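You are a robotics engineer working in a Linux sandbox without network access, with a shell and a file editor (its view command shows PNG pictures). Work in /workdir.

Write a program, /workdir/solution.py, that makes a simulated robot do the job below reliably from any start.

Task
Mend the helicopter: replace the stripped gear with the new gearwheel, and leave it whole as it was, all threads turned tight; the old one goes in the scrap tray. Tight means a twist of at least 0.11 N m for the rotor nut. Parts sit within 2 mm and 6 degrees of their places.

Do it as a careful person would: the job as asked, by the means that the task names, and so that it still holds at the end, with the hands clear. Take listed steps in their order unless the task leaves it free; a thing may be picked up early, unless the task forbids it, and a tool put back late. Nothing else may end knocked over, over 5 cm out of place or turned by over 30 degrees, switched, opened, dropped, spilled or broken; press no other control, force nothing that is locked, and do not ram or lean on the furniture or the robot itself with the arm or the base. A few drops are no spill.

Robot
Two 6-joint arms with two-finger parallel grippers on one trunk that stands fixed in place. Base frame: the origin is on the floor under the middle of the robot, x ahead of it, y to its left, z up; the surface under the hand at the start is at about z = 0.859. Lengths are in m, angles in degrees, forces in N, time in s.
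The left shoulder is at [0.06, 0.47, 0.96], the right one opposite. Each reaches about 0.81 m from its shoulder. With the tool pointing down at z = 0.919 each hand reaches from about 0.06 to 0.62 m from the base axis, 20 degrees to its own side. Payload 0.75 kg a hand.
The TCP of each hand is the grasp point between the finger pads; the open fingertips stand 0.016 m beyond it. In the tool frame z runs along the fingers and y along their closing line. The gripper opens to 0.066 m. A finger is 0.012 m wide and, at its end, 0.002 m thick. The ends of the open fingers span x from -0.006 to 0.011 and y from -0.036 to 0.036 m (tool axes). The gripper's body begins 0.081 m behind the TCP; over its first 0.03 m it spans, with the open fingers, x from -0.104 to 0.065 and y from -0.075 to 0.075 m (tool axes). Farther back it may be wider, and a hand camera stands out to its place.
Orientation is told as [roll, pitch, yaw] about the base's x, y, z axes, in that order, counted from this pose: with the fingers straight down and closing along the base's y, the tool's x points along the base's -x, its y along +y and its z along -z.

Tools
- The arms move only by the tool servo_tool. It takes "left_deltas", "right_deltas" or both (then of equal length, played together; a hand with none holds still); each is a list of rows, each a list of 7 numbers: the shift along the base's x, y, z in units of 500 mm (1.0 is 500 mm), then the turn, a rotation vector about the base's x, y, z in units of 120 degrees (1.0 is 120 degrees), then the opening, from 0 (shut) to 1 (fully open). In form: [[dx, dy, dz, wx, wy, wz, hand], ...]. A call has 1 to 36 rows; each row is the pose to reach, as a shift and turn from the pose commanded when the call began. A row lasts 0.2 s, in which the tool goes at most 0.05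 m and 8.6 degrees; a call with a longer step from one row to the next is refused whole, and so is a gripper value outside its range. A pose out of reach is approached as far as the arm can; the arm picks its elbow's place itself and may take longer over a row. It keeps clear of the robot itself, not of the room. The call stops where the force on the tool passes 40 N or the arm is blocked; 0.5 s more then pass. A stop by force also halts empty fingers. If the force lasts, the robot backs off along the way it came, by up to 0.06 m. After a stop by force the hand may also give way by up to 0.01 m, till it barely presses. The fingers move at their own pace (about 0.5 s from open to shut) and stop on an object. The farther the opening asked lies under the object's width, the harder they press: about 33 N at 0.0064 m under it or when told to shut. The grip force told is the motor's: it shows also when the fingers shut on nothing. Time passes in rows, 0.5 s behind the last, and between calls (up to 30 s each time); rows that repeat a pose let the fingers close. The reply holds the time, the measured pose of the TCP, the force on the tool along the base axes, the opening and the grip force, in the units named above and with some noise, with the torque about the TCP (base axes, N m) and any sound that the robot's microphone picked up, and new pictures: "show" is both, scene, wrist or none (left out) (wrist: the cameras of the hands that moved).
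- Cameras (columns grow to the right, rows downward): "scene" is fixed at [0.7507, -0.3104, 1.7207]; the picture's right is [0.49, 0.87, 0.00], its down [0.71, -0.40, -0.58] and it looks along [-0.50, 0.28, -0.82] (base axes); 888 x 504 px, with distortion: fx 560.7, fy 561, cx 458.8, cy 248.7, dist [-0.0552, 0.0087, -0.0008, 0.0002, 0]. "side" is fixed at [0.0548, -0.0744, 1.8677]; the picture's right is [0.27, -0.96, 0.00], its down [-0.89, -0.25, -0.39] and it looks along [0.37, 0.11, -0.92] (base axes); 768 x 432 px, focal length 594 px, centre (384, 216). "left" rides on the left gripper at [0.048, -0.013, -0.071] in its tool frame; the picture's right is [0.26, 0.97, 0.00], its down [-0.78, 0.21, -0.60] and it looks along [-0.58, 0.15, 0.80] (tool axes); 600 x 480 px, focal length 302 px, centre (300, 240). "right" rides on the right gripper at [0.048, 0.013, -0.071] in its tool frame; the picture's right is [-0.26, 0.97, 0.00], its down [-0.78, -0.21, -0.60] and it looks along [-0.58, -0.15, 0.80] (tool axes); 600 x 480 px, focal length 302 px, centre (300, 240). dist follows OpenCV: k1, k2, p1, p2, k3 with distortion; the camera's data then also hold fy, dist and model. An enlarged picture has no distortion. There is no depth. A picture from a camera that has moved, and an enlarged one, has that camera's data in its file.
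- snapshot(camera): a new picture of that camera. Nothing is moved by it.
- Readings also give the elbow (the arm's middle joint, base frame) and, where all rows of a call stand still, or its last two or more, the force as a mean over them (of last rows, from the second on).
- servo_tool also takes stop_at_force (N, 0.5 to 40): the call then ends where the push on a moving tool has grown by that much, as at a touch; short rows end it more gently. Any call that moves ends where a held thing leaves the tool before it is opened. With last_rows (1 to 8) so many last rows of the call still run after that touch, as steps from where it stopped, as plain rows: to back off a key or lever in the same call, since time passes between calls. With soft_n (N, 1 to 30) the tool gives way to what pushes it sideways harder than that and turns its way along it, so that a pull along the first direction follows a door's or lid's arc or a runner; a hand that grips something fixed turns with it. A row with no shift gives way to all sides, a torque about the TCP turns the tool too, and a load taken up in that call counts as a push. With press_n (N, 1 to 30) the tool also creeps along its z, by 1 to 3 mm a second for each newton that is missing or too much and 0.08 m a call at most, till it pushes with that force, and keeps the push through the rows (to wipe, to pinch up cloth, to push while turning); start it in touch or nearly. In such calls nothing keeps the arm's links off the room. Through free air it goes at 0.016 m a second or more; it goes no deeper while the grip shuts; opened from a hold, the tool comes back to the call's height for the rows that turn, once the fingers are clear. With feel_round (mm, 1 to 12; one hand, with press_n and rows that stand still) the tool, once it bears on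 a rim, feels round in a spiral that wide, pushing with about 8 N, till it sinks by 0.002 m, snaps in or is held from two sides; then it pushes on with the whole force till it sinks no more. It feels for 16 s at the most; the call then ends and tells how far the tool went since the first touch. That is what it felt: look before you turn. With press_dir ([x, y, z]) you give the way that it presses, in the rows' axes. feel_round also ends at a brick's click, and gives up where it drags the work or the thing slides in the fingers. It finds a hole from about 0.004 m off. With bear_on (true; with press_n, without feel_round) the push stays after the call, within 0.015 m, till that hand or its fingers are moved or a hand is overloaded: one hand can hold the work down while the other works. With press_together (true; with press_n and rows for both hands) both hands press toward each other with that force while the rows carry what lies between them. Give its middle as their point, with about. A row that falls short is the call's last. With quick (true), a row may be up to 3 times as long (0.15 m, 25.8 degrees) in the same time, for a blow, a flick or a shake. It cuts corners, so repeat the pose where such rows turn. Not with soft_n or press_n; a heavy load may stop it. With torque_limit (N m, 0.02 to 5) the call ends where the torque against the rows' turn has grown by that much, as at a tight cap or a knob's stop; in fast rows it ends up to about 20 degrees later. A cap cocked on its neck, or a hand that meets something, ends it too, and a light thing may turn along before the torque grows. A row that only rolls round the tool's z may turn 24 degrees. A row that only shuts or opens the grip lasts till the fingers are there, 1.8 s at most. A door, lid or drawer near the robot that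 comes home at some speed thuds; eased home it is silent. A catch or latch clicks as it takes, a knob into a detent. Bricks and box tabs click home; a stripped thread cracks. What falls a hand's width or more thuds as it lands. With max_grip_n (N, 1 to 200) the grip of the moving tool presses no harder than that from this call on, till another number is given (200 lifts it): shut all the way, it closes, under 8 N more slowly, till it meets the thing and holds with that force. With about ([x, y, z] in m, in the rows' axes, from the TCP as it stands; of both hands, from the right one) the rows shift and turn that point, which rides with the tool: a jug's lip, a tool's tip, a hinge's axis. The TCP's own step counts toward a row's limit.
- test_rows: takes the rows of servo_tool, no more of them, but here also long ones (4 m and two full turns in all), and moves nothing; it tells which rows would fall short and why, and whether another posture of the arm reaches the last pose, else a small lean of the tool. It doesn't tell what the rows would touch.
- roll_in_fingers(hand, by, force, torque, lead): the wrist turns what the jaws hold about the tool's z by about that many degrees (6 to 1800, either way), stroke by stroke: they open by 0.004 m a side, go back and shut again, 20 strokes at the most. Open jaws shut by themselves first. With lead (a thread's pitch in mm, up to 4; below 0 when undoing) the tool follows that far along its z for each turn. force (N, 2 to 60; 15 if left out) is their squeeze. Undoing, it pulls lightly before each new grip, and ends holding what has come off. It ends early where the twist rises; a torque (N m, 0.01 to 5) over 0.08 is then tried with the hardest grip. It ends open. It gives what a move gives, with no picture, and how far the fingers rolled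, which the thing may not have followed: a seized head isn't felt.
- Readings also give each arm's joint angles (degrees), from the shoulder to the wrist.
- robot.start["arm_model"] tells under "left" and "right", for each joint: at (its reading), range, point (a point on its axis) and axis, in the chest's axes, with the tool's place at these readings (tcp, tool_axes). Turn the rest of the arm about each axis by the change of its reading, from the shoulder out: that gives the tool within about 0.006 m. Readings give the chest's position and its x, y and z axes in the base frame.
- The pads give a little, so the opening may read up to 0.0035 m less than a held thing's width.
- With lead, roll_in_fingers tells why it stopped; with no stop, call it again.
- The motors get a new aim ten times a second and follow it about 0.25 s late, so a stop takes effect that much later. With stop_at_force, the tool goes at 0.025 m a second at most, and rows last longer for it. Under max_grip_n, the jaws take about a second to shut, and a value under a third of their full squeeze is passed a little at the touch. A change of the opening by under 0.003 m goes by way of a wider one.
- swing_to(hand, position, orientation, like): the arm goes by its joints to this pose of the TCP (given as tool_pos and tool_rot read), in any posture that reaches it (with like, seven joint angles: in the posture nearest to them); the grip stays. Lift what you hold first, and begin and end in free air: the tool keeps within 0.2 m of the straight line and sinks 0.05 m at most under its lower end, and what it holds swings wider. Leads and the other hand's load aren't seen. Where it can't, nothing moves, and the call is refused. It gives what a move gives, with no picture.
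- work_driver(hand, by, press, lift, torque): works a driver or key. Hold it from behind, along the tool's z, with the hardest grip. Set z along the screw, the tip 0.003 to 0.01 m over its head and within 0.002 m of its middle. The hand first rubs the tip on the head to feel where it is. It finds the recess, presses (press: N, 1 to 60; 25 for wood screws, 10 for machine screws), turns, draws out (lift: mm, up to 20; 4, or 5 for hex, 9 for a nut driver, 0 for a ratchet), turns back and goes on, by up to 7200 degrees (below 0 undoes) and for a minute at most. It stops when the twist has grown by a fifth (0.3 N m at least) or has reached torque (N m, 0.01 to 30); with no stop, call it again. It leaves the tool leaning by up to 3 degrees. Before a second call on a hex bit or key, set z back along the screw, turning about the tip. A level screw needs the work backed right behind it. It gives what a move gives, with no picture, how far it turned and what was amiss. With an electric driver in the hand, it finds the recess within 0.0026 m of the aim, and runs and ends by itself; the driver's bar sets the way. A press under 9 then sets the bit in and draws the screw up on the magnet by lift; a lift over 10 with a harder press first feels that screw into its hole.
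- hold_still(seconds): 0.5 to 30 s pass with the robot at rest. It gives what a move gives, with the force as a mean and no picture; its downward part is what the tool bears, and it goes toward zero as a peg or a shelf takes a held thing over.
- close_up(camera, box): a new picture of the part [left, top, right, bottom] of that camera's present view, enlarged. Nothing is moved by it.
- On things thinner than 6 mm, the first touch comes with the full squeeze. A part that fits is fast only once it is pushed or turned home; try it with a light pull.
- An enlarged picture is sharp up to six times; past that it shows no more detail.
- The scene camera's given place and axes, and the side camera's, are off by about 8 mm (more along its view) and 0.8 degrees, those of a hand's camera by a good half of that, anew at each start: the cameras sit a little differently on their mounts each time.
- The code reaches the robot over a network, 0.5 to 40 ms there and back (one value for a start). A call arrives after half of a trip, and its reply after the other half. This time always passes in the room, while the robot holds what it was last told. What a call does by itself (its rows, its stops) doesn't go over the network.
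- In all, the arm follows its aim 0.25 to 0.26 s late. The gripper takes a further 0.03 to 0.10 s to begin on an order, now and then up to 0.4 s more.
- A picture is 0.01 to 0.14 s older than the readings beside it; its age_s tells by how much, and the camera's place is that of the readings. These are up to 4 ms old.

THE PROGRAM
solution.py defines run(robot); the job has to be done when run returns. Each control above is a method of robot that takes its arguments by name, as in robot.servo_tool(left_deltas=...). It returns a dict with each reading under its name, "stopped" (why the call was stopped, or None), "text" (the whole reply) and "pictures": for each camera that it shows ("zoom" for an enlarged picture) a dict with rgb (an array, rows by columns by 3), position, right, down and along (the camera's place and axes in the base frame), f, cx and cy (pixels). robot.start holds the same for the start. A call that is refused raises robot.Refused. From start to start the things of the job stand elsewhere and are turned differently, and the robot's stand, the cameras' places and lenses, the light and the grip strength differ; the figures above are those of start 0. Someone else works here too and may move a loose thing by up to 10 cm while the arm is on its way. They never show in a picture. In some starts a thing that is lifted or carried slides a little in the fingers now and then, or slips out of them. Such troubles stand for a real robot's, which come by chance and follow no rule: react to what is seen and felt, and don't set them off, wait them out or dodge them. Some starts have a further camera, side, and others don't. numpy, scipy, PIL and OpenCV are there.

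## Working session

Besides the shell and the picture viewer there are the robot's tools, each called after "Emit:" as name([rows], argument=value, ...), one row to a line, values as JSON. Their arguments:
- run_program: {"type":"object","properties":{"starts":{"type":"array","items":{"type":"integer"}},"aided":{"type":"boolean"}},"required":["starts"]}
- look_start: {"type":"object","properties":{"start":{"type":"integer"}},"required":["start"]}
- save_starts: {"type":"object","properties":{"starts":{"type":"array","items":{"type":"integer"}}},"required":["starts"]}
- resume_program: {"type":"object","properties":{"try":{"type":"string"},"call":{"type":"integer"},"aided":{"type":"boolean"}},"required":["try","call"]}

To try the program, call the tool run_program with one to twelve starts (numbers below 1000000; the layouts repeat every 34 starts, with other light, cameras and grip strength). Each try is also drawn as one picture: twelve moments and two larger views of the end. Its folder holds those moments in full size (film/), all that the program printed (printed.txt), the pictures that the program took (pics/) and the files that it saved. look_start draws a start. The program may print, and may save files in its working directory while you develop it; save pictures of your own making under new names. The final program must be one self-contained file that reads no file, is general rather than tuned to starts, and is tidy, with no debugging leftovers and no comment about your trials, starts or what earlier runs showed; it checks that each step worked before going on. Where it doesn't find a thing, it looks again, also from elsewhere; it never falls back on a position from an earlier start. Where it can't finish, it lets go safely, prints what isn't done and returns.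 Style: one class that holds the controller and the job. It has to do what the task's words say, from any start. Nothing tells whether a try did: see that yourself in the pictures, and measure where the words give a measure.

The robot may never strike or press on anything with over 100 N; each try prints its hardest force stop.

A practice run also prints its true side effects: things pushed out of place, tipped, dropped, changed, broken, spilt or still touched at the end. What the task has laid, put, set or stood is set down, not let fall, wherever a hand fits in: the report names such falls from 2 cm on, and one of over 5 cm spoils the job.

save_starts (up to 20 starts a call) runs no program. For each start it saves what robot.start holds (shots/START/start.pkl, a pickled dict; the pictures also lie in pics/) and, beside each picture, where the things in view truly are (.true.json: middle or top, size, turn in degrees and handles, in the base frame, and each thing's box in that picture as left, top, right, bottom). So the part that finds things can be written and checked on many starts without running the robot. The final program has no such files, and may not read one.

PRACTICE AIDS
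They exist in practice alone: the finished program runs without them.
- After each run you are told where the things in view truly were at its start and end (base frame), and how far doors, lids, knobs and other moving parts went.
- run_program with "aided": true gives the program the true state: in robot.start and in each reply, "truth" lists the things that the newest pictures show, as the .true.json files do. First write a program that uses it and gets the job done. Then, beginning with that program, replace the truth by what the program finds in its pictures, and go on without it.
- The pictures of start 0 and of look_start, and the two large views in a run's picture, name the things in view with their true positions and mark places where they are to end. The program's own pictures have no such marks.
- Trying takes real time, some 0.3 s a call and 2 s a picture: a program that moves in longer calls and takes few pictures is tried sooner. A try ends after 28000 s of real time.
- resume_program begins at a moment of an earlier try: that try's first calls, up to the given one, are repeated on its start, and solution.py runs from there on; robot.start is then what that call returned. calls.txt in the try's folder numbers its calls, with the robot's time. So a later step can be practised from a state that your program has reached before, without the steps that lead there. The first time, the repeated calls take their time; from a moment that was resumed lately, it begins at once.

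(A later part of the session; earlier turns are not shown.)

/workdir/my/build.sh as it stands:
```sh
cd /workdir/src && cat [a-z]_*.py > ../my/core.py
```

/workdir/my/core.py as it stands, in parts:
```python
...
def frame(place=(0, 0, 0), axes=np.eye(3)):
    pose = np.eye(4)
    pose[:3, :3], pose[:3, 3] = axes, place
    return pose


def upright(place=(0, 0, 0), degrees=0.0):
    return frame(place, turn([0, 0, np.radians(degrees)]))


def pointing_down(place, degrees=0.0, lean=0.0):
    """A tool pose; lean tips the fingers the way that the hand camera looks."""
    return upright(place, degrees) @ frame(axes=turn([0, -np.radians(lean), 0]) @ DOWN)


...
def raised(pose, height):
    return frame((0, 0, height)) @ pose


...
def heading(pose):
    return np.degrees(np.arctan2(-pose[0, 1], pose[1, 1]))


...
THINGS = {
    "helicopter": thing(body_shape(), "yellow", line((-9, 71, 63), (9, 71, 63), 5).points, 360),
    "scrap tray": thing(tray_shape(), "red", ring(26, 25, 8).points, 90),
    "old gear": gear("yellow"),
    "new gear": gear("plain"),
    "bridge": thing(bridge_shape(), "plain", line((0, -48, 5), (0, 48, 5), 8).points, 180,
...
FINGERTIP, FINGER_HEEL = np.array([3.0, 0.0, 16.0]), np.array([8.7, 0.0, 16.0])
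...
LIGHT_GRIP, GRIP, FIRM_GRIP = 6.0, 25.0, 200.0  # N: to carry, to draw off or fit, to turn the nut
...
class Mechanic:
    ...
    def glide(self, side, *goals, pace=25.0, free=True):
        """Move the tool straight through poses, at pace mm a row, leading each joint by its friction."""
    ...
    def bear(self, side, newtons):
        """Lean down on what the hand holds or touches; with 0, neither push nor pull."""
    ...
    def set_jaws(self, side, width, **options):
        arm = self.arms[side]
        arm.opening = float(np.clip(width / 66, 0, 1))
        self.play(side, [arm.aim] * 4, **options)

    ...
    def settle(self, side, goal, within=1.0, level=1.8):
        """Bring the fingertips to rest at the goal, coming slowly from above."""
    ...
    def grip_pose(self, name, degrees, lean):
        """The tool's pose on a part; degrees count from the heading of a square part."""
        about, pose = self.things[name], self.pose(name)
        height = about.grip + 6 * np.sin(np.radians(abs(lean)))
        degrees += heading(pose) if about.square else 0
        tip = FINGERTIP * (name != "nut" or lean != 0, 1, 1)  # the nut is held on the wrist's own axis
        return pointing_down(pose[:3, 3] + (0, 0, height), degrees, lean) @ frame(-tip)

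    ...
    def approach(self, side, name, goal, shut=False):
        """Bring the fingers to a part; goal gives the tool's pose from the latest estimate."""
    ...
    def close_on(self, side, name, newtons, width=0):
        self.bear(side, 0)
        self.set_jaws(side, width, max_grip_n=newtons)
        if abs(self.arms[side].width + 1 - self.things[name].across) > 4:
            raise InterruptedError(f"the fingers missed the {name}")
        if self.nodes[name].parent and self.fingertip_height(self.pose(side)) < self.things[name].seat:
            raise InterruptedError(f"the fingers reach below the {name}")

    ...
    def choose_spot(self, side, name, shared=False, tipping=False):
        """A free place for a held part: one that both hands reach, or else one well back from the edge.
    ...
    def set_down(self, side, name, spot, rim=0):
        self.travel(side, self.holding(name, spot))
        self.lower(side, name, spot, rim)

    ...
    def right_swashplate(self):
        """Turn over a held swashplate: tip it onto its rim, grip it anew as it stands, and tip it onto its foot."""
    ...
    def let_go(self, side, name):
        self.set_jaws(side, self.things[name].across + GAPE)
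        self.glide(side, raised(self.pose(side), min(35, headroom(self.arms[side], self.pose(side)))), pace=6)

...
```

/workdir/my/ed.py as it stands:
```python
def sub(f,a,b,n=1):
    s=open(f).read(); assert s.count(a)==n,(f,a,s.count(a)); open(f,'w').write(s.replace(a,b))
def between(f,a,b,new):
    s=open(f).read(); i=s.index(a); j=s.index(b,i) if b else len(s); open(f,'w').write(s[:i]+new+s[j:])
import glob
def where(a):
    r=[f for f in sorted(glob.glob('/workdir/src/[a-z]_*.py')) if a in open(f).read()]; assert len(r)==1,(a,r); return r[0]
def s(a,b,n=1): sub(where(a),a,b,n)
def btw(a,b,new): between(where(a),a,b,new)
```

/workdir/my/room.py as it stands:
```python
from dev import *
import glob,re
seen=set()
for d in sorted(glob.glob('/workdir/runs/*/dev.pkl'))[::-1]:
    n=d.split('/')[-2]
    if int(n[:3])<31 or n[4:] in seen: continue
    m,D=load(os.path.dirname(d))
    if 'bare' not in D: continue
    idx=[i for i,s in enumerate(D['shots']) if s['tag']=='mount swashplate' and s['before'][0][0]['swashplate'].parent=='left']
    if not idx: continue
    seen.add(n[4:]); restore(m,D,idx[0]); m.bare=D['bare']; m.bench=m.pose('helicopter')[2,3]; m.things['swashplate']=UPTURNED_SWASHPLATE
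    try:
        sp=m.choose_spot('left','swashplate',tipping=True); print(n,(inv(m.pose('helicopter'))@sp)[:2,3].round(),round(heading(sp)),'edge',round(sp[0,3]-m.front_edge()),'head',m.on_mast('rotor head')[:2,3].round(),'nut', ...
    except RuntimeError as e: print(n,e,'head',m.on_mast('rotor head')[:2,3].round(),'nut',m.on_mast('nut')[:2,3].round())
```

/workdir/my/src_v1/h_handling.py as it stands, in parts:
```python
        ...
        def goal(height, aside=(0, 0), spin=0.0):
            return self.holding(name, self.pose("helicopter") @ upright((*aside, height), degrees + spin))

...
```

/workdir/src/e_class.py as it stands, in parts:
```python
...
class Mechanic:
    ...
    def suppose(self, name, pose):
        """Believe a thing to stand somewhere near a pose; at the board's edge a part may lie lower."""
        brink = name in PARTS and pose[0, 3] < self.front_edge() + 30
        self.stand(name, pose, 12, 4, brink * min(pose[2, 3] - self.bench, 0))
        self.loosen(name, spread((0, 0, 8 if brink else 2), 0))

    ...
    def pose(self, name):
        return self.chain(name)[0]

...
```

```bash
cd /workdir/my; python3 - <<'E'
from ed import *
btw('''    def right_swashplate(self):''','''    def let_go(self''','''    def right_swashplate(self):
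        """Turn over a held swashplate: tip it onto its rim, grip it anew as it stands, and tip it onto its foot."""
        name, (first, last) = "swashplate", TIPPING
        self.set_down("left", name, self.choose_spot("left", name, tipping=True))
        self.approach("left", name, lambda: self.grip_pose(name, -90, first))
        foot = upright(self.pose(name)[:3, 3], heading(self.pose("left")) + 90)

        def hand(onward, height, lean):
            return foot @ pointing_down((0, onward, height), -90, lean) @ frame(-FINGERTIP)

        def tip_over(start, end, height):
            self.close_on("left", name, LIGHT_GRIP)
            self.glide("left", hand(start, 30, first), hand(start, 30, last), pace=4, free=False)
            self.glide("left", hand(start, height, last), hand(end, height, last), pace=1.5, free=False)
            self.bear("left", 0)

        self.suppose(name, foot)
        tip_over(-8, 0, 12.5)  # drawn along the bench, it comes to stand square on its rim
        self.set_jaws("left", self.things[name].across + 4)
        self.glide("left", *(hand(3, 16, lean) for lean in np.linspace(last, first, 5)), pace=3, free=False)
        self.settle("left", hand(3, 13.3, first))
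        tip_over(3, 3, 5.5)
        self.things[name] = THINGS[name]
        self.let_go("left", name)

''')
s('''ROLL_ON = 13.0  # how far the swashplate is then rolled over its rim
''','')
s('''DOWN), 15.6, 7.0)''','''DOWN), 15.6, 4.5)''')
s('''        back = goal()[:3, 2] * (-180, -180, 0)  # from there a leaning hand's camera has the part in view
''','''        back = goal()[:3, 2] * (-180, -180, 0) * (goal()[2, 0] < 0)  # keeps the part in view of a lowered camera
''')
s('''                later = ([pointing_down(grip, degrees - 90, lean) for lean in TIPPING] if tipping
                         else [pointing_down(grip, heading(hand))] * (not shared))
''','''                later = [pointing_down(grip, heading(hand))] * (not shared)
                if tipping:
                    later = [raised(pointing_down(grip, degrees - 90, lean), rise)
                             for lean in TIPPING for rise in (0, 40)]
''')
E
bash build.sh; python3 room.py | cut -c1-60 | paste - -
```

```text
039_start236 [122. 452.] 3 edge 234 head [ 32. 411.] nut [ 9	039_start230 [-166.  415.] 180 edge 96 head [-13. 449.] nut 
038_start249 [ 80. 528.] 0 edge 216 head [ -2. 348.] nut [ 8	038_start248 [ 88. 538.] 1 edge 222 head [  4. 343.] nut [ 9
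038_start247 [ 96. 450.] 1 edge 219 head [  7. 507.] nut [10	038_start246 [-45. 502.] -178 edge 78 head [ 43. 444.] nut [
038_start244 [ 79. 532.] -178 edge 201 head [  1. 345.] nut 	038_start243 [-87. 260.] 179 edge 153 head [ 27. 469.] nut [
038_start241 [108. 543.] -180 edge 207 head [ 36. 337.] nut 	038_start240 [ 64. 527.] -3 edge 219 head [-13. 342.] nut [ 
038_start239 [-31. 290.] 179 edge 111 head [ 38. 515.] nut [	038_start238 [ 86. 532.] 1 edge 207 head [ 10. 344.] nut [ 8
037_start237 [141. 453.] -174 edge 228 head [ 56. 489.] nut 	037_start235 [-94. 528.] 180 edge 234 head [-11. 348.] nut [
037_start234 [108. 522.] -178 edge 216 head [ 21. 346.] nut 	037_start232 [-89. 483.] 178 edge 120 head [ -5. 433.] nut [
037_start229 [ 90. 297.] -1 edge 231 head [  1. 362.] nut [ 	037_start228 [100. 420.] 4 edge 213 head [ 14. 345.] nut [ 9
037_start227 [ 72. 544.] 180 edge 210 head [  0. 355.] nut [	037_start226 [110. 419.] -177 edge 234 head [ 25. 504.] nut 
032_start217 [ 79. 541.] 3 edge 204 head [ -2. 346.] nut [10	031_start225 [104. 418.] -177 edge 225 head [ 17. 459.] nut 
031_start224 [-54. 303.] 4 edge 66 head [ 71. 491.] nut [  9	031_start223 [142. 389.] -172 edge 222 head [ 59. 447.] nut 
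031_start222 [ 90. 520.] -179 edge 225 head [ -2. 340.] nut 	031_start221 [-90. 399.] 178 edge 102 head [ -2. 457.] nut [
031_start220 [ 86. 472.] 0 edge 225 head [ -4. 347.] nut [ 9	031_start219 [ 62. 405.] 179 edge 258 head [-27. 340.] nut [
031_start216 [ 63. 558.] 180 edge 207 head [ -7. 350.] nut [	031_start215 [ 70. 532.] 179 edge 219 head [ -8. 342.] nut [
```

Emit:
run_program(starts=[278,275,276], aided=true)

```text
start 278: the program ran to its end; ended at 930 s after 430 calls; force stops 0; side effects: none; picture: runs/048_start278/film.png
truly, at the start (base frame, m): gearwheel middle [0.282, 0.431, 0.876], turned 80.0 degrees; bearing bridge middle [0.398, 0.22, 0.945], turned -90.0 degrees; swashplate middle [0.398, 0.22, 0.961], turned -90.0 degrees; rotor head middle [0.398, 0.22, 0.985], turned -90.0 degrees; rotor nut middle [0.398, 0.22, 1.006], turned -90.0 degrees; stripped gear middle [0.398, 0.22, 0.928], turned -90.0 degrees; scrap tray top [0.363, -0.165, 0.872], turned -90.0 degrees; model helicopter middle [0.398, 0.142, 0.938], turned -90.0 degrees; nut driver middle [0.555, 0.37, 0.877], turned 180.0 degrees; flight battery middle [0.615, 0.441, 0.883], turned 91.0 degrees; blue battery plus lead middle [0.603, 0.537, 0.872]; blue battery minus lead middle [0.611, 0.537, 0.872]; white battery plug middle [0.557, 0.66, 0.872], turned 179.0 degrees; blue battery plug middle [0.61, 0.61, 0.872], turned 1.0 degrees; speed controller board middle [0.59, 0.24, 0.882], turned -90.0 degrees; scrap tray middle [0.363, -0.165, 0.881], turned -90.0 degrees
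truly, at the end (base frame, m): gearwheel middle [0.282, 0.431, 0.876], turned 80.0 degrees; bearing bridge middle [0.394, 0.219, 0.945], turned -63.0 degrees; swashplate middle [0.394, 0.219, 0.961], turned 177.0 degrees; rotor head middle [0.421, 0.629, 0.883], turned -64.0 degrees; rotor nut middle [0.48, 0.42, 0.874], turned -62.0 degrees; stripped gear middle [0.394, 0.219, 0.928], turned -64.0 degrees; scrap tray top [0.363, -0.165, 0.872], turned -90.0 degrees; white battery plug middle [0.557, 0.66, 0.872], turned 179.0 degrees; white battery minus lead middle [0.559, 0.733, 0.872]; blue battery plus lead middle [0.603, 0.537, 0.872]; nut driver middle [0.555, 0.37, 0.877], turned 180.0 degrees; white battery plus lead middle [0.566, 0.733, 0.872]; blue battery plug middle [0.61, 0.61, 0.872], turned 1.0 degrees; blue battery minus lead middle [0.611, 0.537, 0.872]; flight battery middle [0.615, 0.441, 0.883], turned 91.0 degrees; model helicopter middle [0.43, 0.15, 0.938], turned -63.0 degrees
truly, parts that move: throttle stick turns from -27 (shut) to 27 (open) degrees: -27 at the start, -27 to -27 on the way, -27 at the end; pitch stick turns from 0 (shut) to 27 (open) degrees: -0 at the start, -0 to -0 on the way, -0 at the end; tape measure hook slides from 0 (shut) to 50 (open) mm: -0 at the start, -0 to -0 on the way, -0 at the end; temperature dial turns from 0 (shut) to 240 (open) degrees: 0 at the start, 0 to 0 on the way, 0 at the end; roll gimbal turns from 0 (shut) to 25 (open) degrees: 0 at the start, 0 to 0 on the way, 0 at the end; transmitter power switch turns from -12 (shut) to 12 (open) degrees: -12 at the start, -12 to -12 on the way, -12 at the end; rear left motor turns from 0 (shut) to 360 (open) degrees: -0 at the start, -0 to -0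 on the way, -0 at the end
Trying again: the left arm stopped: stopped in row 7 (left hand): the torque grew by the amount asked; the commanded pose is now the measured one.
244 ROLLED [0.415, 0.827, 0.877] 138.0 180
298 ROLLED [0.413, 0.84, 0.877] 1.0 180
Trying again: the fingers missed the swashplate.
337 ROLLED [0.495, 0.787, 0.877] -2.0 180
Trying again: the swashplate was not where it had been.
392 ROLLED [0.425, 0.806, 0.877] 51.0 0
Trying again: the swashplate lay upside down.
428 END [0.394, 0.219, 0.961] 177.0 0
The helicopter is mended.

start 275: the program ran to its end; ended at 859 s after 408 calls; force stops 0; side effects: none; picture: runs/048_start275/film.png
truly, at the start (base frame, m): gearwheel middle [0.318, 0.236, 0.876], turned 133.0 degrees; bearing bridge middle [0.448, 0.12, 0.945], turned -90.0 degrees; swashplate middle [0.448, 0.12, 0.961], turned -90.0 degrees; rotor head middle [0.448, 0.12, 0.985], turned -90.0 degrees; rotor nut middle [0.448, 0.12, 1.006], turned -90.0 degrees; stripped gear middle [0.448, 0.12, 0.928], turned -90.0 degrees; scrap tray top [0.413, -0.265, 0.872], turned -90.0 degrees; model helicopter middle [0.448, 0.042, 0.938], turned -90.0 degrees; scrap tray middle [0.413, -0.265, 0.881], turned -90.0 degrees; nut driver middle [0.605, 0.27, 0.877], turned 180.0 degrees; speed controller board middle [0.64, 0.14, 0.882], turned -90.0 degrees
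truly, at the end (base frame, m): gearwheel middle [0.318, 0.236, 0.876], turned 133.0 degrees; bearing bridge middle [0.446, 0.118, 0.945], turned -84.0 degrees; swashplate middle [0.446, 0.118, 0.961], turned 156.0 degrees; rotor head middle [0.443, 0.457, 0.883], turned -85.0 degrees; rotor nut middle [0.532, 0.346, 0.874], turned 37.0 degrees; stripped gear middle [0.446, 0.118, 0.928], turned -84.0 degrees; scrap tray top [0.413, -0.265, 0.872], turned -90.0 degrees; white battery plug middle [0.607, 0.56, 0.872], turned 179.0 degrees; white battery minus lead middle [0.609, 0.633, 0.872]; white battery plus lead middle [0.616, 0.633, 0.872]; scrap tray middle [0.413, -0.265, 0.881], turned -90.0 degrees
truly, parts that move: pitch stick turns from 0 (shut) to 27 (open) degrees: -0 at the start, -0 to -0 on the way, -0 at the end; roll gimbal turns from 0 (shut) to 25 (open) degrees: 0 at the start, 0 to 0 on the way, 0 at the end; tape measure hook slides from 0 (shut) to 50 (open) mm: -0 at the start, -0 to -0 on the way, -0 at the end; rear left motor turns from 0 (shut) to 360 (open) degrees: -0 at the start, -0 to -0 on the way, -0 at the end; temperature dial turns from 0 (shut) to 240 (open) degrees: 0 at the start, 0 to 0 on the way, 0 at the end; throttle stick turns from -27 (shut) to 27 (open) degrees: -27 at the start, -27 to -27 on the way, -27 at the end; charge button slides from 0 (shut) to 2 (open) mm: -0 at the start, -0 to -0 on the way, -0 at the end
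232 ROLLED [0.509, 0.669, 0.878] 118.0 170
282 ROLLED [0.513, 0.644, 0.877] 162.0 180
Trying again: the fingers missed the swashplate.
305 SLIP swashplate g 8.2 height 147 on mast [118. 508.] moved (tool x,y) [-12.  -3.] ([0.506, 0.631, 0.877], 180)
307 ROLLED [0.506, 0.631, 0.877] 179.0 180
Trying again: the swashplate slipped out of the fingers.
365 ROLLED [0.511, 0.671, 0.877] -151.0 0
Trying again: the swashplate lay upside down.
405 END [0.446, 0.118, 0.961] 156.0 0
The helicopter is mended.

start 276: the program ran to its end; ended at 343 s after 199 calls; force stops 0; side effects: none; picture: runs/048_start276/film.png
truly, at the start (base frame, m): gearwheel middle [0.36, 0.47, 0.876], turned 41.0 degrees; bearing bridge middle [0.448, 0.27, 0.945], turned -90.0 degrees; swashplate middle [0.448, 0.27, 0.961], turned -90.0 degrees; rotor head middle [0.448, 0.27, 0.985], turned -90.0 degrees; rotor nut middle [0.448, 0.27, 1.006], turned -90.0 degrees; stripped gear middle [0.448, 0.27, 0.928], turned -90.0 degrees; scrap tray top [0.413, -0.115, 0.872], turned -90.0 degrees; model helicopter middle [0.448, 0.192, 0.938], turned -90.0 degrees
truly, at the end (base frame, m): gearwheel middle [0.36, 0.47, 0.876], turned 41.0 degrees; bearing bridge middle [0.445, 0.268, 0.945], turned -90.0 degrees; swashplate middle [0.445, 0.268, 0.961], turned -94.0 degrees; rotor head middle [0.442, 0.617, 0.883], turned 90.0 degrees; rotor nut middle [0.505, 0.523, 0.874], turned 20.0 degrees; stripped gear middle [0.445, 0.268, 0.928], turned -90.0 degrees; scrap tray top [0.413, -0.115, 0.872], turned -90.0 degrees; model helicopter middle [0.444, 0.19, 0.938], turned -90.0 degrees; nut driver middle [0.605, 0.42, 0.877], turned 180.0 degrees; white battery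 plug middle [0.607, 0.71, 0.872], turned 179.0 degrees; blue battery plus lead middle [0.653, 0.587, 0.872]
truly, parts that move: pitch stick turns from 0 (shut) to 27 (open) degrees: -0 at the start, -0 to -0 on the way, -0 at the end; tape measure hook slides from 0 (shut) to 50 (open) mm: -0 at the start, -0 to -0 on the way, -0 at the end; temperature dial turns from 0 (shut) to 240 (open) degrees: 0 at the start, 0 to 0 on the way, 0 at the end; throttle stick turns from -27 (shut) to 27 (open) degrees: -27 at the start, -27 to -27 on the way, -27 at the end; transmitter power switch turns from -12 (shut) to 12 (open) degrees: -12 at the start, -12 to -12 on the way, -12 at the end; roll gimbal turns from 0 (shut) to 25 (open) degrees: 0 at the start, 0 to 0 on the way, 0 at the end
192 ROLLED [0.446, 0.268, 1.026] -91.0 1
Stopped: there is no free place for the swashplate. Not done: flip; mount; tell.
```

```bash
cd /workdir/runs; awk '$1>=244 && $1<=395' 048_start278/trace.txt | cut -c1-190 | grep -v "settle"; echo; awk '$1>=232 && $1<=366' 048_start275/trace.txt | cut -c1-190 | grep -v settle
```

```text
244 ROLLED [0.415, 0.827, 0.877] 138.0 180
244 STEP mount swashplate t=469
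248   see#47 swashplate in None True [0.26, 0.4, 0.45, 0.21, 0.43, 0.37, 0.42, 0.22] [399.8 831.  867.5] h -2.9 t 0.0 [0.415, 0.827, 0.877] 138.0 180
250   see#48 swashplate in None True [0.52] [400.3 831.6 866.5] h -2.5 t 0.0 [0.415, 0.827, 0.877] 138.0 180
250 grip ('left', 'swashplate', False) (-90, 0)
253   see#49 swashplate in None True [0.49] [399.6 831.9 866.6] h -11.6 t 0.0 [0.415, 0.827, 0.877] 138.0 180
255   see#50 swashplate in None True [0.62] [398.7 831.9 867. ] h -10.8 t 0.0 [0.415, 0.827, 0.877] 138.0 180
261   shut tip [298.79 530.23   3.07] yaw -100.6 tilt 0.2 F [-0.4, -0.7, -0.5] Tz 0.02 w 31.2 g 5.2 
262   push miss [0.4 0.6 1.1] foot [299.5 530.8   7.6] h -39.0 tip [299.39 530.55  12.2 ] yaw -100.6 tilt 0.3 F [0.3, 0.9, -4.3] Tz -0.01 w 31.2 g 4.8 
263   push miss [-0.3  0.1 -0.2] foot [298.7 530.6  29.8] h -38.9 tip [298.6  530.42  34.43] yaw -100.6 tilt 0.3 F [0.5, 1.0, -5.0] Tz -0.04 w 31.2 g 4.2 
265   see#51 swashplate in left True [0.45, 0.61] [ 4.   0.1 20.5] h -98.6 t 179.6 [0.415, 0.828, 0.909] 147.0 180
266 spot ('left', 'swashplate') [300. 520.] -152
270   see#53 swashplate in left True [0.56] [ 4.6 -0.1 21.2] h -98.3 t 179.1 [0.422, 0.818, 0.889] -4.0 177
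271   push miss [1.2 1.1 2.4] foot [302.  520.   -1.1] h 179.8 tip [302.07 521.63   4.11] yaw 109.7 tilt 0.9 F [1.8, 1.7, 4.7] Tz 0.05 w 31.2 g 4.8 
275   see#54 swashplate in None True [0.61] [405.7 823.5 867.9] h -153.1 t 0.0 [0.422, 0.819, 0.877] -4.0 180
278   see#55 swashplate in None True [0.51] [406.3 823.4 867.9] h -152.9 t 0.0 [0.422, 0.819, 0.877] -4.0 180
280   see#56 swashplate in None True [0.61] [405.7 823.6 867.9] h -152.8 t 0.0 [0.422, 0.819, 0.877] -4.0 180
283   shut tip [303.54 519.34   5.96] yaw 117.3 tilt 37.9 F [2.1, 2.7, 1.2] Tz 0.06 w 31.0 g 7.0 
286   push miss [-1.6 -1.6 -1.6] tip [300.41 526.31  27.63] yaw 117.3 tilt 41.7 F [-1.8, 0.6, 2.2] Tz -0.12 w 31.0 g 7.4 
287   push miss [-1.7  0.5  2.5] tip [301.3  520.18  14.26] yaw 117.3 tilt 41.8 F [5.2, 4.2, 0.0] Tz -0.14 w 31.0 g 7.1 
292   push miss [ 0.6 -0.4  1.3] tip [302.81 515.44  16.51] yaw 116.9 tilt 37.7 F [-5.1, -8.6, 0.1] Tz 0.11 w 38.1 g 0.0 
297   shut tip [302.16 515.46  14.44] yaw 116.6 tilt 38.2 F [-2.4, -2.4, -0.9] Tz 0.04 w 0.3 g 0.1 
298 ROLLED [0.413, 0.84, 0.877] 1.0 180
298 MISHAP mount swashplate the fingers missed the swashplate
302   see#58 swashplate in None True [0.02, 0.52] [396.8 843.1 867.8] h -147.0 t 0.0 [0.413, 0.84, 0.877] 1.0 180
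304   see#59 swashplate in None True [0.53] [397.  843.5 867.1] h -147.3 t 0.0 [0.413, 0.84, 0.877] 1.0 180
304 grip ('left', 'swashplate', False) (-90, 0)
308   see#60 swashplate in None True [0.57] [397.2 843.9 867.1] h -147.6 t 0.0 [0.413, 0.84, 0.877] 1.0 180
310   see#61 swashplate in None True [0.64] [396.7 844.1 867.1] h -148.2 t 0.0 [0.413, 0.84, 0.877] 1.0 180
313   shut tip [302.16 540.56   2.17] yaw 121.8 tilt 0.3 F [-3.0, -3.6, -0.1] Tz 0.02 w 31.1 g 7.7 
314   push miss [0.5 0.2 0.7] foot [302.5 541.3   7.1] h -176.4 tip [302.62 540.46  10.84] yaw 121.9 tilt 0.5 F [-0.1, 2.2, -4.5] Tz -0.02 w 31.1 g 7.8 
315   push miss [-0.  -0.   0.1] foot [302.  541.3  30.1] h -176.4 tip [302.1  540.51  33.8 ] yaw 121.8 tilt 0.6 F [0.0, 0.1, -4.6] Tz -0.06 w 31.1 g 7.3 
317   see#62 swashplate in left True [0.52] [ 2.1  0.1 19.7] h -96.4 t 179.6 [0.412, 0.839, 0.909] 9.0 179
318 spot ('left', 'swashplate') [301. 519.] -152
321   see#64 swashplate in left True [0.48] [ 2.5  0.1 19.8] h -97.6 t 179.1 [0.421, 0.819, 0.888] -2.0 176
322   push miss [-0.  -0.3  2.6] foot [301.3 518.8  -1. ] h -179.8 tip [301.26 518.32   2.79] yaw 110.9 tilt 0.9 F [1.8, 0.7, 6.2] Tz 0.08 w 31.1 g 7.7 
326   see#65 swashplate in None True [0.6] [404.9 822.6 868. ] h -151.7 t 0.0 [0.421, 0.818, 0.877] -2.0 180
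329   see#66 swashplate in None True [0.48] [405.1 822.6 868. ] h -151.7 t 0.0 [0.421, 0.818, 0.877] -2.0 180
331   see#67 swashplate in None False [0.0, 0.07, -0.0] [405.1 822.6 868. ] h -151.7 t 0.0 [0.495, 0.787, 0.877] -2.0 180
334   see#68 swashplate in None True [-0.0, 0.0, 0.52] [480.4 793.1 867.4] h -147.4 t 0.0 [0.495, 0.787, 0.877] -2.0 180
336   see#69 swashplate in None True [0.49] [480.5 792.9 866.8] h -148.4 t 0.0 [0.495, 0.787, 0.877] -2.0 180
337 ROLLED [0.495, 0.787, 0.877] -2.0 180
337 MISHAP mount swashplate the swashplate was not where it had been
337 grip ('left', 'swashplate', False) (-90, 0)
341   see#71 swashplate in None True [0.56] [480.7 794.2 867.3] h -150.1 t 0.0 [0.495, 0.787, 0.877] -2.0 180
343   see#72 swashplate in None True [0.65] [479.8 793.2 868. ] h -151.2 t 0.0 [0.495, 0.787, 0.877] -2.0 180
346   shut tip [351.06 456.74   3.67] yaw 119.3 tilt 0.7 F [-5.8, -3.7, 0.3] Tz -0.02 w 31.1 g 5.1 
347   push miss [-0.2 -0.2  0.8] foot [350.6 457.1   8. ] h -179.5 tip [350.68 456.64  12.46] yaw 119.3 tilt 1.0 F [1.4, 0.5, -4.1] Tz 0.0 w 31.1 g 5.1 
348   push miss [-0.1 -0.1  0.7] foot [350.8 457.2  30.7] h -179.5 tip [350.88 456.76  35.19] yaw 119.3 tilt 1.0 F [2.3, 0.1, -4.5] Tz 0.01 w 31.1 g 4.8 
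350   see#73 swashplate in left True [0.52] [ 2.6  0.2 20.4] h -97.2 t 179.7 [0.494, 0.786, 0.911] 7.0 179
351 spot ('left', 'swashplate') [302. 519.] -152
354   see#75 swashplate in left True [0.46, 0.64] [ 3.5  0.2 23.2] h -97.6 t 178.0 [0.421, 0.817, 0.889] -3.0 179
355   push miss [0.4 0.  2.1] foot [302.1 518.7  -1.7] h -180.0 tip [302.25 519.01   5.55] yaw 110.8 tilt 1.8 F [1.7, 1.8, 6.1] Tz -0.08 w 31.1 g 4.7 
359   see#76 swashplate in None True [0.6] [404.4 821.3 868. ] h -152.3 t 0.0 [0.42, 0.817, 0.877] -3.0 180
362   see#77 swashplate in None True [0.5] [404.6 820.9 868. ] h -152.2 t 0.0 [0.42, 0.817, 0.877] -3.0 180
364   see#78 swashplate in None True [0.62] [404.5 821.  868. ] h -151.7 t 0.0 [0.42, 0.817, 0.877] -3.0 180
367   shut tip [300.43 517.46   9.15] yaw 117.9 tilt 38.0 F [-2.8, -4.3, -0.2] Tz 0.01 w 31.6 g 7.4 
370   push miss [-0.8 -2.3 -2.1] tip [298.6  523.65  27.11] yaw 118.6 tilt 41.6 F [0.5, 0.2, 2.9] Tz -0.02 w 31.5 g 6.8 
371   push miss [-2.3  1.3  1.4] tip [298.95 519.6   13.17] yaw 118.6 tilt 42.0 F [1.8, 2.2, 5.7] Tz -0.06 w 31.1 g 6.2 
376   push miss [ 0.5 -0.3  0.6] tip [300.6  513.85  15.86] yaw 117.7 tilt 37.8 F [-6.0, -10.9, -0.1] Tz 0.03 w 37.9 g 0.1 
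384   shut tip [300.91 514.12  13.33] yaw 117.7 tilt 37.8 F [-4.4, -7.6, 0.0] Tz -0.01 w 31.1 g 4.1 
387   push miss [-1.2 -2.3 -2. ] tip [298.04 512.73  27.19] yaw 118.8 tilt 41.3 F [-0.3, 0.1, 2.1] Tz -0.11 w 31.1 g 3.5 
388   push miss [ 1.3 -2.1 -0.8] tip [300.44 511.79   3.87] yaw 118.3 tilt 41.3 F [0.2, 0.0, 4.0] Tz 0.0 w 31.1 g 4.4 
392 ROLLED [0.425, 0.806, 0.877] 51.0 0
392 MISHAP mount swashplate the swashplate lay upside down
395   see#80 swashplate in None True [0.24, 0.42, 0.47] [408.7 810.4 868.5] h -99.8 t 0.0 [0.425, 0.806, 0.877] 51.0 0

232 ROLLED [0.509, 0.669, 0.878] 118.0 170
232 STEP mount swashplate t=436
236   see#45 swashplate in None True [0.17, 0.41, 0.46, 0.19, 0.18, 0.32, 0.38, 0.16] [502.9 678.7 866.3] h -28.2 t 0.0 [0.509, 0.669, 0.878] 118.0 170
238   see#46 swashplate in None True [0.5] [503.  678.7 865.8] h -28.5 t 0.0 [0.509, 0.669, 0.878] 118.0 170
238 grip ('left', 'swashplate', False) (-90, 0)
241   see#47 swashplate in None True [0.55] [502.6 678.4 865.7] h -29.7 t 0.0 [0.509, 0.669, 0.878] 118.0 170
243   see#48 swashplate in None True [0.52] [502.6 678.5 866.2] h -31.0 t 0.0 [0.509, 0.669, 0.878] 118.0 170
246   shut tip [117.43 542.53   1.22] yaw -121.1 tilt 0.4 F [-0.8, -0.5, 0.1] Tz 0.03 w 32.6 g 4.3 
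247   push miss [-0.6  0.1  0.2] foot [117.7 543.8   6.3] h -37.8 tip [116.89 542.72   9.43] yaw -121.2 tilt 0.3 F [-0.4, -0.3, -4.6] Tz -0.03 w 32.6 g 4.6 
248   push miss [ 0.2 -0.7  0.3] foot [118.3 542.8  30.3] h -37.6 tip [117.53 541.74  33.46] yaw -121.1 tilt 0.3 F [0.3, 0.5, -4.7] Tz -0.1 w 32.6 g 4.5 
250   see#49 swashplate in left True [0.55] [ 4.3  0.3 18.7] h -90.3 t 178.6 [0.51, 0.67, 0.91] 118.0 180
251 spot ('left', 'swashplate') [119. 535.] 7
254   see#51 swashplate in left True [0.56] [ 4.7  0.4 18.3] h -90.8 t 178.3 [0.509, 0.662, 0.891] 155.0 178
255   push miss [-0.1  0.1  1.6] foot [118.6 535.   -1.5] h 0.0 tip [118.22 533.42   0.85] yaw -84.1 tilt 1.6 F [1.5, 1.3, 3.8] Tz -0.06 w 32.6 g 3.8 
259   see#52 swashplate in None True [0.58] [504.  670.  867.8] h 6.6 t 0.0 [0.51, 0.662, 0.877] 155.0 180
262   see#53 swashplate in None True [0.53] [504.  670.  867.7] h 6.5 t 0.0 [0.51, 0.662, 0.877] 155.0 180
264   see#54 swashplate in None True [0.64] [504.2 670.  867.8] h 7.0 t 0.0 [0.51, 0.662, 0.877] 155.0 180
267   shut tip [117.29 535.1    7.56] yaw -82.8 tilt 38.1 F [-3.4, -0.1, 0.1] Tz -0.06 w 31.3 g 6.5 
270   push miss [-0.7  1.3  0.3] tip [118.5  528.38  30.07] yaw -83.8 tilt 41.9 F [-6.4, -5.5, 0.4] Tz 0.04 w 31.2 g 6.0 
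271   push miss [ 0.4 -1.4  2.9] tip [119.26 533.58  15.1 ] yaw -84.0 tilt 42.0 F [-9.4, -8.1, 1.9] Tz 0.08 w 31.2 g 6.1 
276   push miss [-1.9 -0.  -0.5] tip [116.97 538.16  15.22] yaw -82.9 tilt 38.1 F [-0.6, 0.8, 2.2] Tz -0.09 w 37.1 g 0.0 
281   shut tip [118.64 537.74  12.38] yaw -82.7 tilt 38.0 F [-0.3, 0.6, -0.9] Tz 0.0 w 1.2 g 0.1 
282 ROLLED [0.513, 0.644, 0.877] 162.0 180
282 MISHAP mount swashplate the fingers missed the swashplate
286   see#56 swashplate in None True [0.03, 0.55] [506.2 643.  867.2] h 13.0 t 0.0 [0.513, 0.644, 0.877] 162.0 180
288   see#57 swashplate in None True [0.48] [506.3 642.7 867. ] h 13.3 t 0.0 [0.513, 0.644, 0.877] 162.0 180
288 grip ('left', 'swashplate', False) (-90, 0)
291   see#58 swashplate in None True [0.55] [506.5 642.4 866.7] h 13.7 t 0.0 [0.513, 0.644, 0.877] 162.0 180
293   see#59 swashplate in None True [0.55] [506.8 642.3 867. ] h 13.8 t 0.0 [0.513, 0.644, 0.877] 162.0 180
299   shut tip [118.19 507.68   4.46] yaw -76.2 tilt 0.1 F [2.7, 0.8, -0.9] Tz -0.03 w 32.4 g 8.0 
300   push miss [-1.  -0.4 -0.1] foot [117.2 506.8   6.8] h 7.2 tip [117.14 507.37  12.38] yaw -76.2 tilt 0.1 F [0.5, -0.3, -4.8] Tz -0.03 w 32.4 g 7.7 
301   push miss [-0.9 -0.6  0. ] foot [117.3 506.6  30. ] h 7.2 tip [117.23 507.22  35.6 ] yaw -76.2 tilt 0.1 F [-0.1, -0.4, -4.4] Tz 0.0 w 32.4 g 7.7 
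303   see#60 swashplate in left True [0.62] [ 2.6  0.2 21.7] h -90.3 t 179.7 [0.512, 0.634, 0.909] 163.0 180
304 spot ('left', 'swashplate') [119. 535.] 7
305 STOPPED stopped in row 7 (left hand): the held thing left the tool; the commanded pose is now the 
305 SLIP swashplate g 8.2 height 147 on mast [118. 508.] moved (tool x,y) [-12.  -3.] ([0.506, 0.631, 0.877], 180)
307 ROLLED [0.506, 0.631, 0.877] 179.0 180
307 MISHAP mount swashplate the swashplate slipped out of the fingers
309   push miss [-1.1 -0.1  1.7] tip [116.55 507.43 169.61] yaw -76.6 tilt 0.3 F [-10.5, -4.3, -5.7] Tz 0.02 w 16.2 g 0.2 
313   see#63 swashplate in None True [0.51] [500.  639.1 866.8] h 20.2 t 0.0 [0.506, 0.631, 0.877] 179.0 180
315   see#64 swashplate in None True [0.49] [500.  639.  866.3] h 19.6 t 0.0 [0.506, 0.631, 0.877] 179.0 180
315 grip ('left', 'swashplate', False) (-90, 0)
318   see#65 swashplate in None True [0.51] [499.7 638.9 866.1] h 29.5 t 0.0 [0.506, 0.631, 0.877] 179.0 180
320   see#66 swashplate in None True [0.57] [499.9 639.  866.5] h 29.8 t 0.0 [0.506, 0.631, 0.877] 179.0 180
323   shut tip [111.13 504.95   2.52] yaw -60.3 tilt 0.3 F [2.8, 1.1, 0.4] Tz -0.09 w 31.0 g 6.4 
324   push miss [-0.4 -0.1  0.7] foot [110.7 504.7   7.2] h 23.1 tip [110.65 504.83  11.25] yaw -60.3 tilt 0.2 F [-0.3, 0.4, -5.3] Tz 0.0 w 31.0 g 6.2 
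325   push miss [0.5 0.2 0.7] foot [111.7 504.8  30.7] h 23.1 tip [111.6  505.01  34.77] yaw -60.3 tilt 0.2 F [1.4, 0.1, -4.6] Tz 0.03 w 31.0 g 6.4 
327   see#67 swashplate in left True [0.49] [ 2.9  0.1 20.2] h -96.0 t 179.3 [0.507, 0.632, 0.91] -174.0 180
328 spot ('left', 'swashplate') [119. 535.] 7
331   see#69 swashplate in left True [0.61] [ 3.   0.2 19.9] h -96.7 t 179.4 [0.511, 0.662, 0.892] 156.0 180
332   push miss [ 0.3 -0.6  1.5] foot [118.8 534.3  -1.6] h 0.0 tip [118.63 534.25   2.34] yaw -90.1 tilt 0.5 F [3.6, 0.3, 7.4] Tz 0.03 w 31.0 g 6.3 
336   see#70 swashplate in None True [0.59] [504.3 669.2 867.8] h 7.1 t 0.0 [0.511, 0.662, 0.877] 156.0 180
339   see#71 swashplate in None True [0.53] [504.5 669.4 867.8] h 6.9 t 0.0 [0.511, 0.662, 0.877] 156.0 180
341   see#72 swashplate in None True [0.62] [504.6 669.6 867.9] h 7.3 t 0.0 [0.511, 0.662, 0.877] 156.0 180
344   shut tip [118.21 534.29   7.29] yaw -82.7 tilt 37.8 F [-3.8, 0.0, 0.2] Tz -0.08 w 32.1 g 7.9 
347   push miss [-0.5  0.9  0.6] tip [118.53 527.62  30.26] yaw -83.4 tilt 41.4 F [-9.6, -7.9, -0.6] Tz 0.08 w 32.1 g 8.2 
348   push miss [ 0.9 -1.9  1.7] tip [119.58 532.62  13.96] yaw -83.4 tilt 41.9 F [-8.6, -8.9, 1.7] Tz 0.12 w 31.0 g 5.6 
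353   push miss [-0.8  0.1  0.6] tip [118.12 537.78  16.35] yaw -82.8 tilt 37.9 F [2.3, 1.2, 2.3] Tz -0.07 w 37.0 g 0.0 
357   shut tip [118.47 537.17  11.94] yaw -82.7 tilt 37.8 F [0.6, -0.1, -0.7] Tz -0.07 w 30.9 g 7.1 
360   push miss [-0.1  0.2  0.4] tip [118.87 537.91  30.07] yaw -83.3 tilt 41.5 F [-9.2, -8.8, -0.9] Tz 0.12 w 30.9 g 6.6 
361   push miss [0.2 0.3 2.4] tip [119.15 537.83   7.71] yaw -83.0 tilt 42.1 F [2.4, 3.7, 7.0] Tz -0.06 w 30.9 g 7.0 
365 ROLLED [0.511, 0.671, 0.877] -151.0 0
365 MISHAP mount swashplate the swashplate lay upside down
```

```bash
cd /workdir/runs; awk '$1>=36 && $1<=175' 048_start278/trace.txt | cut -c1-200 | grep -v "settle"
```

```text
37   see#16 helicopter in None True [0.54] [389.2 222.7 868.4] h 0.6 t 0.0 [0.398, 0.142, 0.938] -90.0 0
37   see#16 nut/0 in helicopter True [0.66] [ -0.1   0.  131.5] h 0.0 t 0.0 [0.398, 0.22, 1.006] -90.0 0
41   shut tip [  2.57  -0.1  137.42] yaw 173.5 tilt 0.1 F [-5.0, 3.6, -0.1] Tz -0.11 w 24.4 g 31.0 
45   roll 300 turns 0.83 [-139.0, -88.0, -88.0, -88.0] tip [  0.49  -4.84 137.28] yaw 113.0 tilt 0.4 F [0.2, -2.1, 7.4] Tz -0.12 w 23.1 g 31.0 
50   roll -300 turns 0.83 [-139.0, -88.0, -88.0, -88.0] tip [  1.69  -2.61 138.1 ] yaw 173.4 tilt 0.3 F [-1.7, 0.9, -1.2] Tz 0.11 w 36.3 g 0.1 
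51   see#17 helicopter in None True [0.52] [388.4 222.5 868.4] h 2.3 t 0.0 [0.4, 0.142, 0.938] -88.0 0
51   see#17 nut/0 in helicopter True [0.52] [ -0.1  -0.  132.2] h 0.0 t 0.1 [0.397, 0.22, 1.007] -139.0 0
54   shut tip [  2.18  -0.17 137.86] yaw 173.0 tilt 0.2 F [0.0, 0.3, 0.9] Tz 0.0 w 24.9 g 31.0 
58   roll 300 turns 1.67 [161.0, -88.0, -88.0, -88.0] tip [  0.84  -2.15 138.36] yaw 112.5 tilt 0.2 F [-0.1, 1.0, 9.1] Tz -0.09 w 24.9 g 30.8 
63   roll -300 turns 1.67 [161.0, -88.0, -88.0, -88.0] tip [  2.76  -1.16 139.01] yaw 173.4 tilt 0.3 F [-1.3, 0.1, -0.2] Tz 0.12 w 35.7 g 0.0 
64   see#18 helicopter in None True [0.51] [388.2 222.2 868.4] h 2.5 t 0.0 [0.4, 0.142, 0.938] -88.0 0
64   see#18 nut/0 in helicopter True [0.54] [ -0.1  -0.  132.9] h -0.0 t 0.1 [0.397, 0.219, 1.008] 161.0 0
66   shut tip [  2.6  -1.  139.2] yaw 173.3 tilt 0.4 F [0.5, 1.2, 0.4] Tz 0.0 w 23.9 g 30.7 
70   roll 300 turns 2.50 [90.0, -89.0, -89.0, -89.0] tip [  0.45  -3.85 138.92] yaw 112.9 tilt 0.5 F [-2.5, 1.1, 6.8] Tz -0.07 w 22.9 g 30.7 
75   roll -300 turns 2.50 [90.0, -89.0, -89.0, -89.0] tip [  3.4   -2.31 139.75] yaw 173.0 tilt 0.6 F [1.1, 0.1, 0.6] Tz 0.13 w 35.9 g 0.0 
76   see#19 helicopter in None True [0.53] [388.2 221.2 868.4] h 1.6 t 0.0 [0.398, 0.14, 0.938] -89.0 0
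76   see#19 nut/0 in helicopter True [0.65] [ -0.1   0.1 133.8] h -0.0 t 0.1 [0.397, 0.218, 1.009] 90.0 0
82   shut tip [  3.    -0.01 137.78] yaw 173.0 tilt 0.3 F [0.0, 0.2, -0.4] Tz -0.01 w 24.7 g 31.0 
86   roll 300 turns 3.33 [32.0, -89.0, -89.0, -89.0] tip [  1.43  -2.38 137.77] yaw 112.6 tilt 0.3 F [-2.0, 1.7, 6.2] Tz -0.14 w 24.3 g 31.0 
91   roll -300 turns 3.33 [42.0, -88.0, -88.0, -88.0] tip [  2.67   0.11 138.1 ] yaw 173.2 tilt 0.2 F [-4.1, 3.4, -2.0] Tz 0.09 w 36.3 g 0.1 
92   see#20 helicopter in None True [0.51] [388.3 222.5 868.4] h 2.5 t 0.0 [0.4, 0.141, 0.938] -88.0 0
92   see#20 nut/0 in helicopter True [0.56] [ -0.1  -0.1 134.6] h 0.0 t 0.1 [0.397, 0.219, 1.01] 42.0 0
94   shut tip [  2.86  -1.16 138.4 ] yaw 173.2 tilt 0.3 F [1.0, -0.1, 0.2] Tz 0.01 w 24.9 g 31.0 
98   roll 300 turns 4.17 [-18.0, -88.0, -88.0, -88.0] tip [  1.33  -2.83 138.71] yaw 112.8 tilt 0.3 F [0.0, -0.5, 11.1] Tz -0.14 w 24.7 g 30.8 
103   roll -300 turns 4.17 [-18.0, -88.0, -88.0, -88.0] tip [  3.99  -1.26 139.16] yaw 173.1 tilt 0.5 F [2.6, -2.7, 1.2] Tz 0.1 w 35.8 g 0.1 
104   see#21 helicopter in None True [0.53] [389.  221.8 868.4] h 2.3 t 0.0 [0.4, 0.141, 0.938] -88.0 0
104   see#21 nut/0 in helicopter True [0.57] [ -0.    0.1 135.3] h -0.0 t 0.1 [0.398, 0.218, 1.011] -18.0 0
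106   shut tip [  3.9   -0.89 138.86] yaw 173.1 tilt 0.6 F [1.7, -2.8, 1.6] Tz 0.01 w 23.1 g 31.3 
110   roll 300 turns 5.00 [-90.0, -88.0, -88.0, -88.0] tip [  1.21  -5.41 138.97] yaw 112.7 tilt 0.7 F [-3.8, 3.6, 5.6] Tz -0.12 w 23.2 g 30.4 
115   roll -300 turns 5.00 [-90.0, -89.0, -89.0, -89.0] tip [  3.01  -3.51 139.74] yaw 173.1 tilt 0.8 F [0.0, -0.6, -0.7] Tz 0.11 w 36.1 g 0.0 
116   see#22 helicopter in None True [0.54] [388.4 220.9 868.4] h 1.9 t 0.0 [0.399, 0.14, 0.938] -89.0 0
116   see#22 nut/0 in helicopter True [0.67] [ -0.    0.1 136.2] h -0.0 t 0.1 [0.397, 0.218, 1.011] -90.0 0
121   shut tip [  1.95   0.09 140.14] yaw 172.9 tilt 0.3 F [-3.8, 3.1, 0.3] Tz -0.03 w 24.5 g 31.2 
125   roll 300 turns 5.83 [-148.0, -89.0, -89.0, -89.0] tip [  0.25  -2.11 140.36] yaw 112.5 tilt 0.2 F [-0.3, 1.0, 7.6] Tz -0.1 w 24.4 g 31.2 
130   roll -300 turns 5.83 [-148.0, -89.0, -89.0, -89.0] tip [  1.3   0.8 141. ] yaw 173.1 tilt 0.3 F [-3.1, 2.8, -2.7] Tz 0.1 w 36.8 g 0.0 
131   see#23 helicopter in None True [0.53] [387.8 221.5 868.4] h 2.2 t 0.0 [0.398, 0.14, 0.938] -89.0 0
131   see#23 nut/0 in helicopter True [0.64] [  0.   -0.  137.2] h -0.0 t 0.0 [0.396, 0.218, 1.012] -148.0 0
135   shut tip [  2.56  -0.34 140.17] yaw 173.1 tilt 0.6 F [2.7, -3.1, 1.9] Tz -0.01 w 25.2 g 31.0 
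139 STOPPED stopped in row 7 (left hand): the torque grew by the amount asked; the commanded pose is n
140 MISHAP undo_nut  the left arm stopped: stopped in row 7 (left hand): the torque grew by the amount asked; the commanded pose is now the measured one
143   push miss [ 0.1 -0.1 -1.9] tip [ -1.24  -2.58 165.73] yaw 112.0 tilt 1.5 F [-6.6, 5.2, -3.0] Tz -0.02 w 40.4 g 0.1 
148   see#24 helicopter in None True [0.16, 0.43, 0.28] [386.2 222.9 868.4] h 28.1 t 0.0 [0.43, 0.15, 0.938] -63.0 0
148   see#24 nut/0 in helicopter True [0.61] [  0.    0.1 137.4] h -0.0 t 0.0 [0.394, 0.219, 1.012] 120.0 0
150   see#25 helicopter in None True [0.43, 0.43, 0.5] [386.1 222.8 868.4] h 28.0 t 0.0 [0.43, 0.15, 0.938] -63.0 0
150   see#25 nut/0 in helicopter True [0.59] [  0.    0.1 137.2] h -0.0 t 0.1 [0.394, 0.219, 1.012] 120.0 0
153   shut tip [  2.33  -1.75 139.25] yaw 173.1 tilt 0.2 F [-3.7, 2.4, -0.4] Tz 0.01 w 24.6 g 31.9 
154   see#26 helicopter in None True [0.49] [386.1 222.8 868.4] h 28.0 t 0.0 [0.43, 0.15, 0.938] -63.0 0
155   nut height 137.3
156   push miss [-0.4  0.1 -0.1] foot [ -0.4   0.1 145.1] h 0.1 tip [  2.03  -1.56 147.13] yaw 173.1 tilt 0.4 F [-0.6, -0.3, -4.5] Tz 0.01 w 24.6 g 31.1 
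157   see#28 helicopter in None True [0.5] [386.  222.7 868.5] h 28.1 t 0.0 [0.43, 0.15, 0.938] -63.0 0
158   nut height 145.2
159 STEP lay_aside nut t=259
159 spot ('left', 'nut', False) [168. 141.] -152
163   see#30 nut/0 in left True [0.54] [ 0.1  0.2 17.5] h 145.0 t 179.2 [0.479, 0.421, 0.888] -60.0 1
164   push miss [ 0.6 -0.1  2.6] foot [168.8 141.   -0.4] h 179.7 tip [166.26 142.62   1.12] yaw -7.2 tilt 1.1 F [-0.6, -0.3, 12.0] Tz 0.1 w 25.4 g 7.9 
168   see#31 nut/0 in None True [0.71] [468.7 426.7 868. ] h -152.2 t 0.0 [0.48, 0.42, 0.874] -62.0 0
168 STEP lay_aside rotor head t=278
168 grip ('left', 'rotor head', False) (-90, 0)
171   see#32 helicopter in None True [0.49] [386.  223.4 868. ] h 28.0 t 0.0 [0.43, 0.15, 0.938] -63.0 0
171   see#32 rotor head in helicopter True [0.64] [  0.1  -0.1 102. ] h -7.5 t 0.2 [0.394, 0.219, 0.985] -71.0 0
173   see#33 helicopter in None True [0.52] [386.  223.2 868. ] h 28.1 t 0.0 [0.43, 0.15, 0.938] -63.0 0
173   see#33 rotor head in helicopter True [0.66] [  0.1  -0.1 101.9] h -7.5 t 0.2 [0.394, 0.219, 0.985] -71.0 0
```

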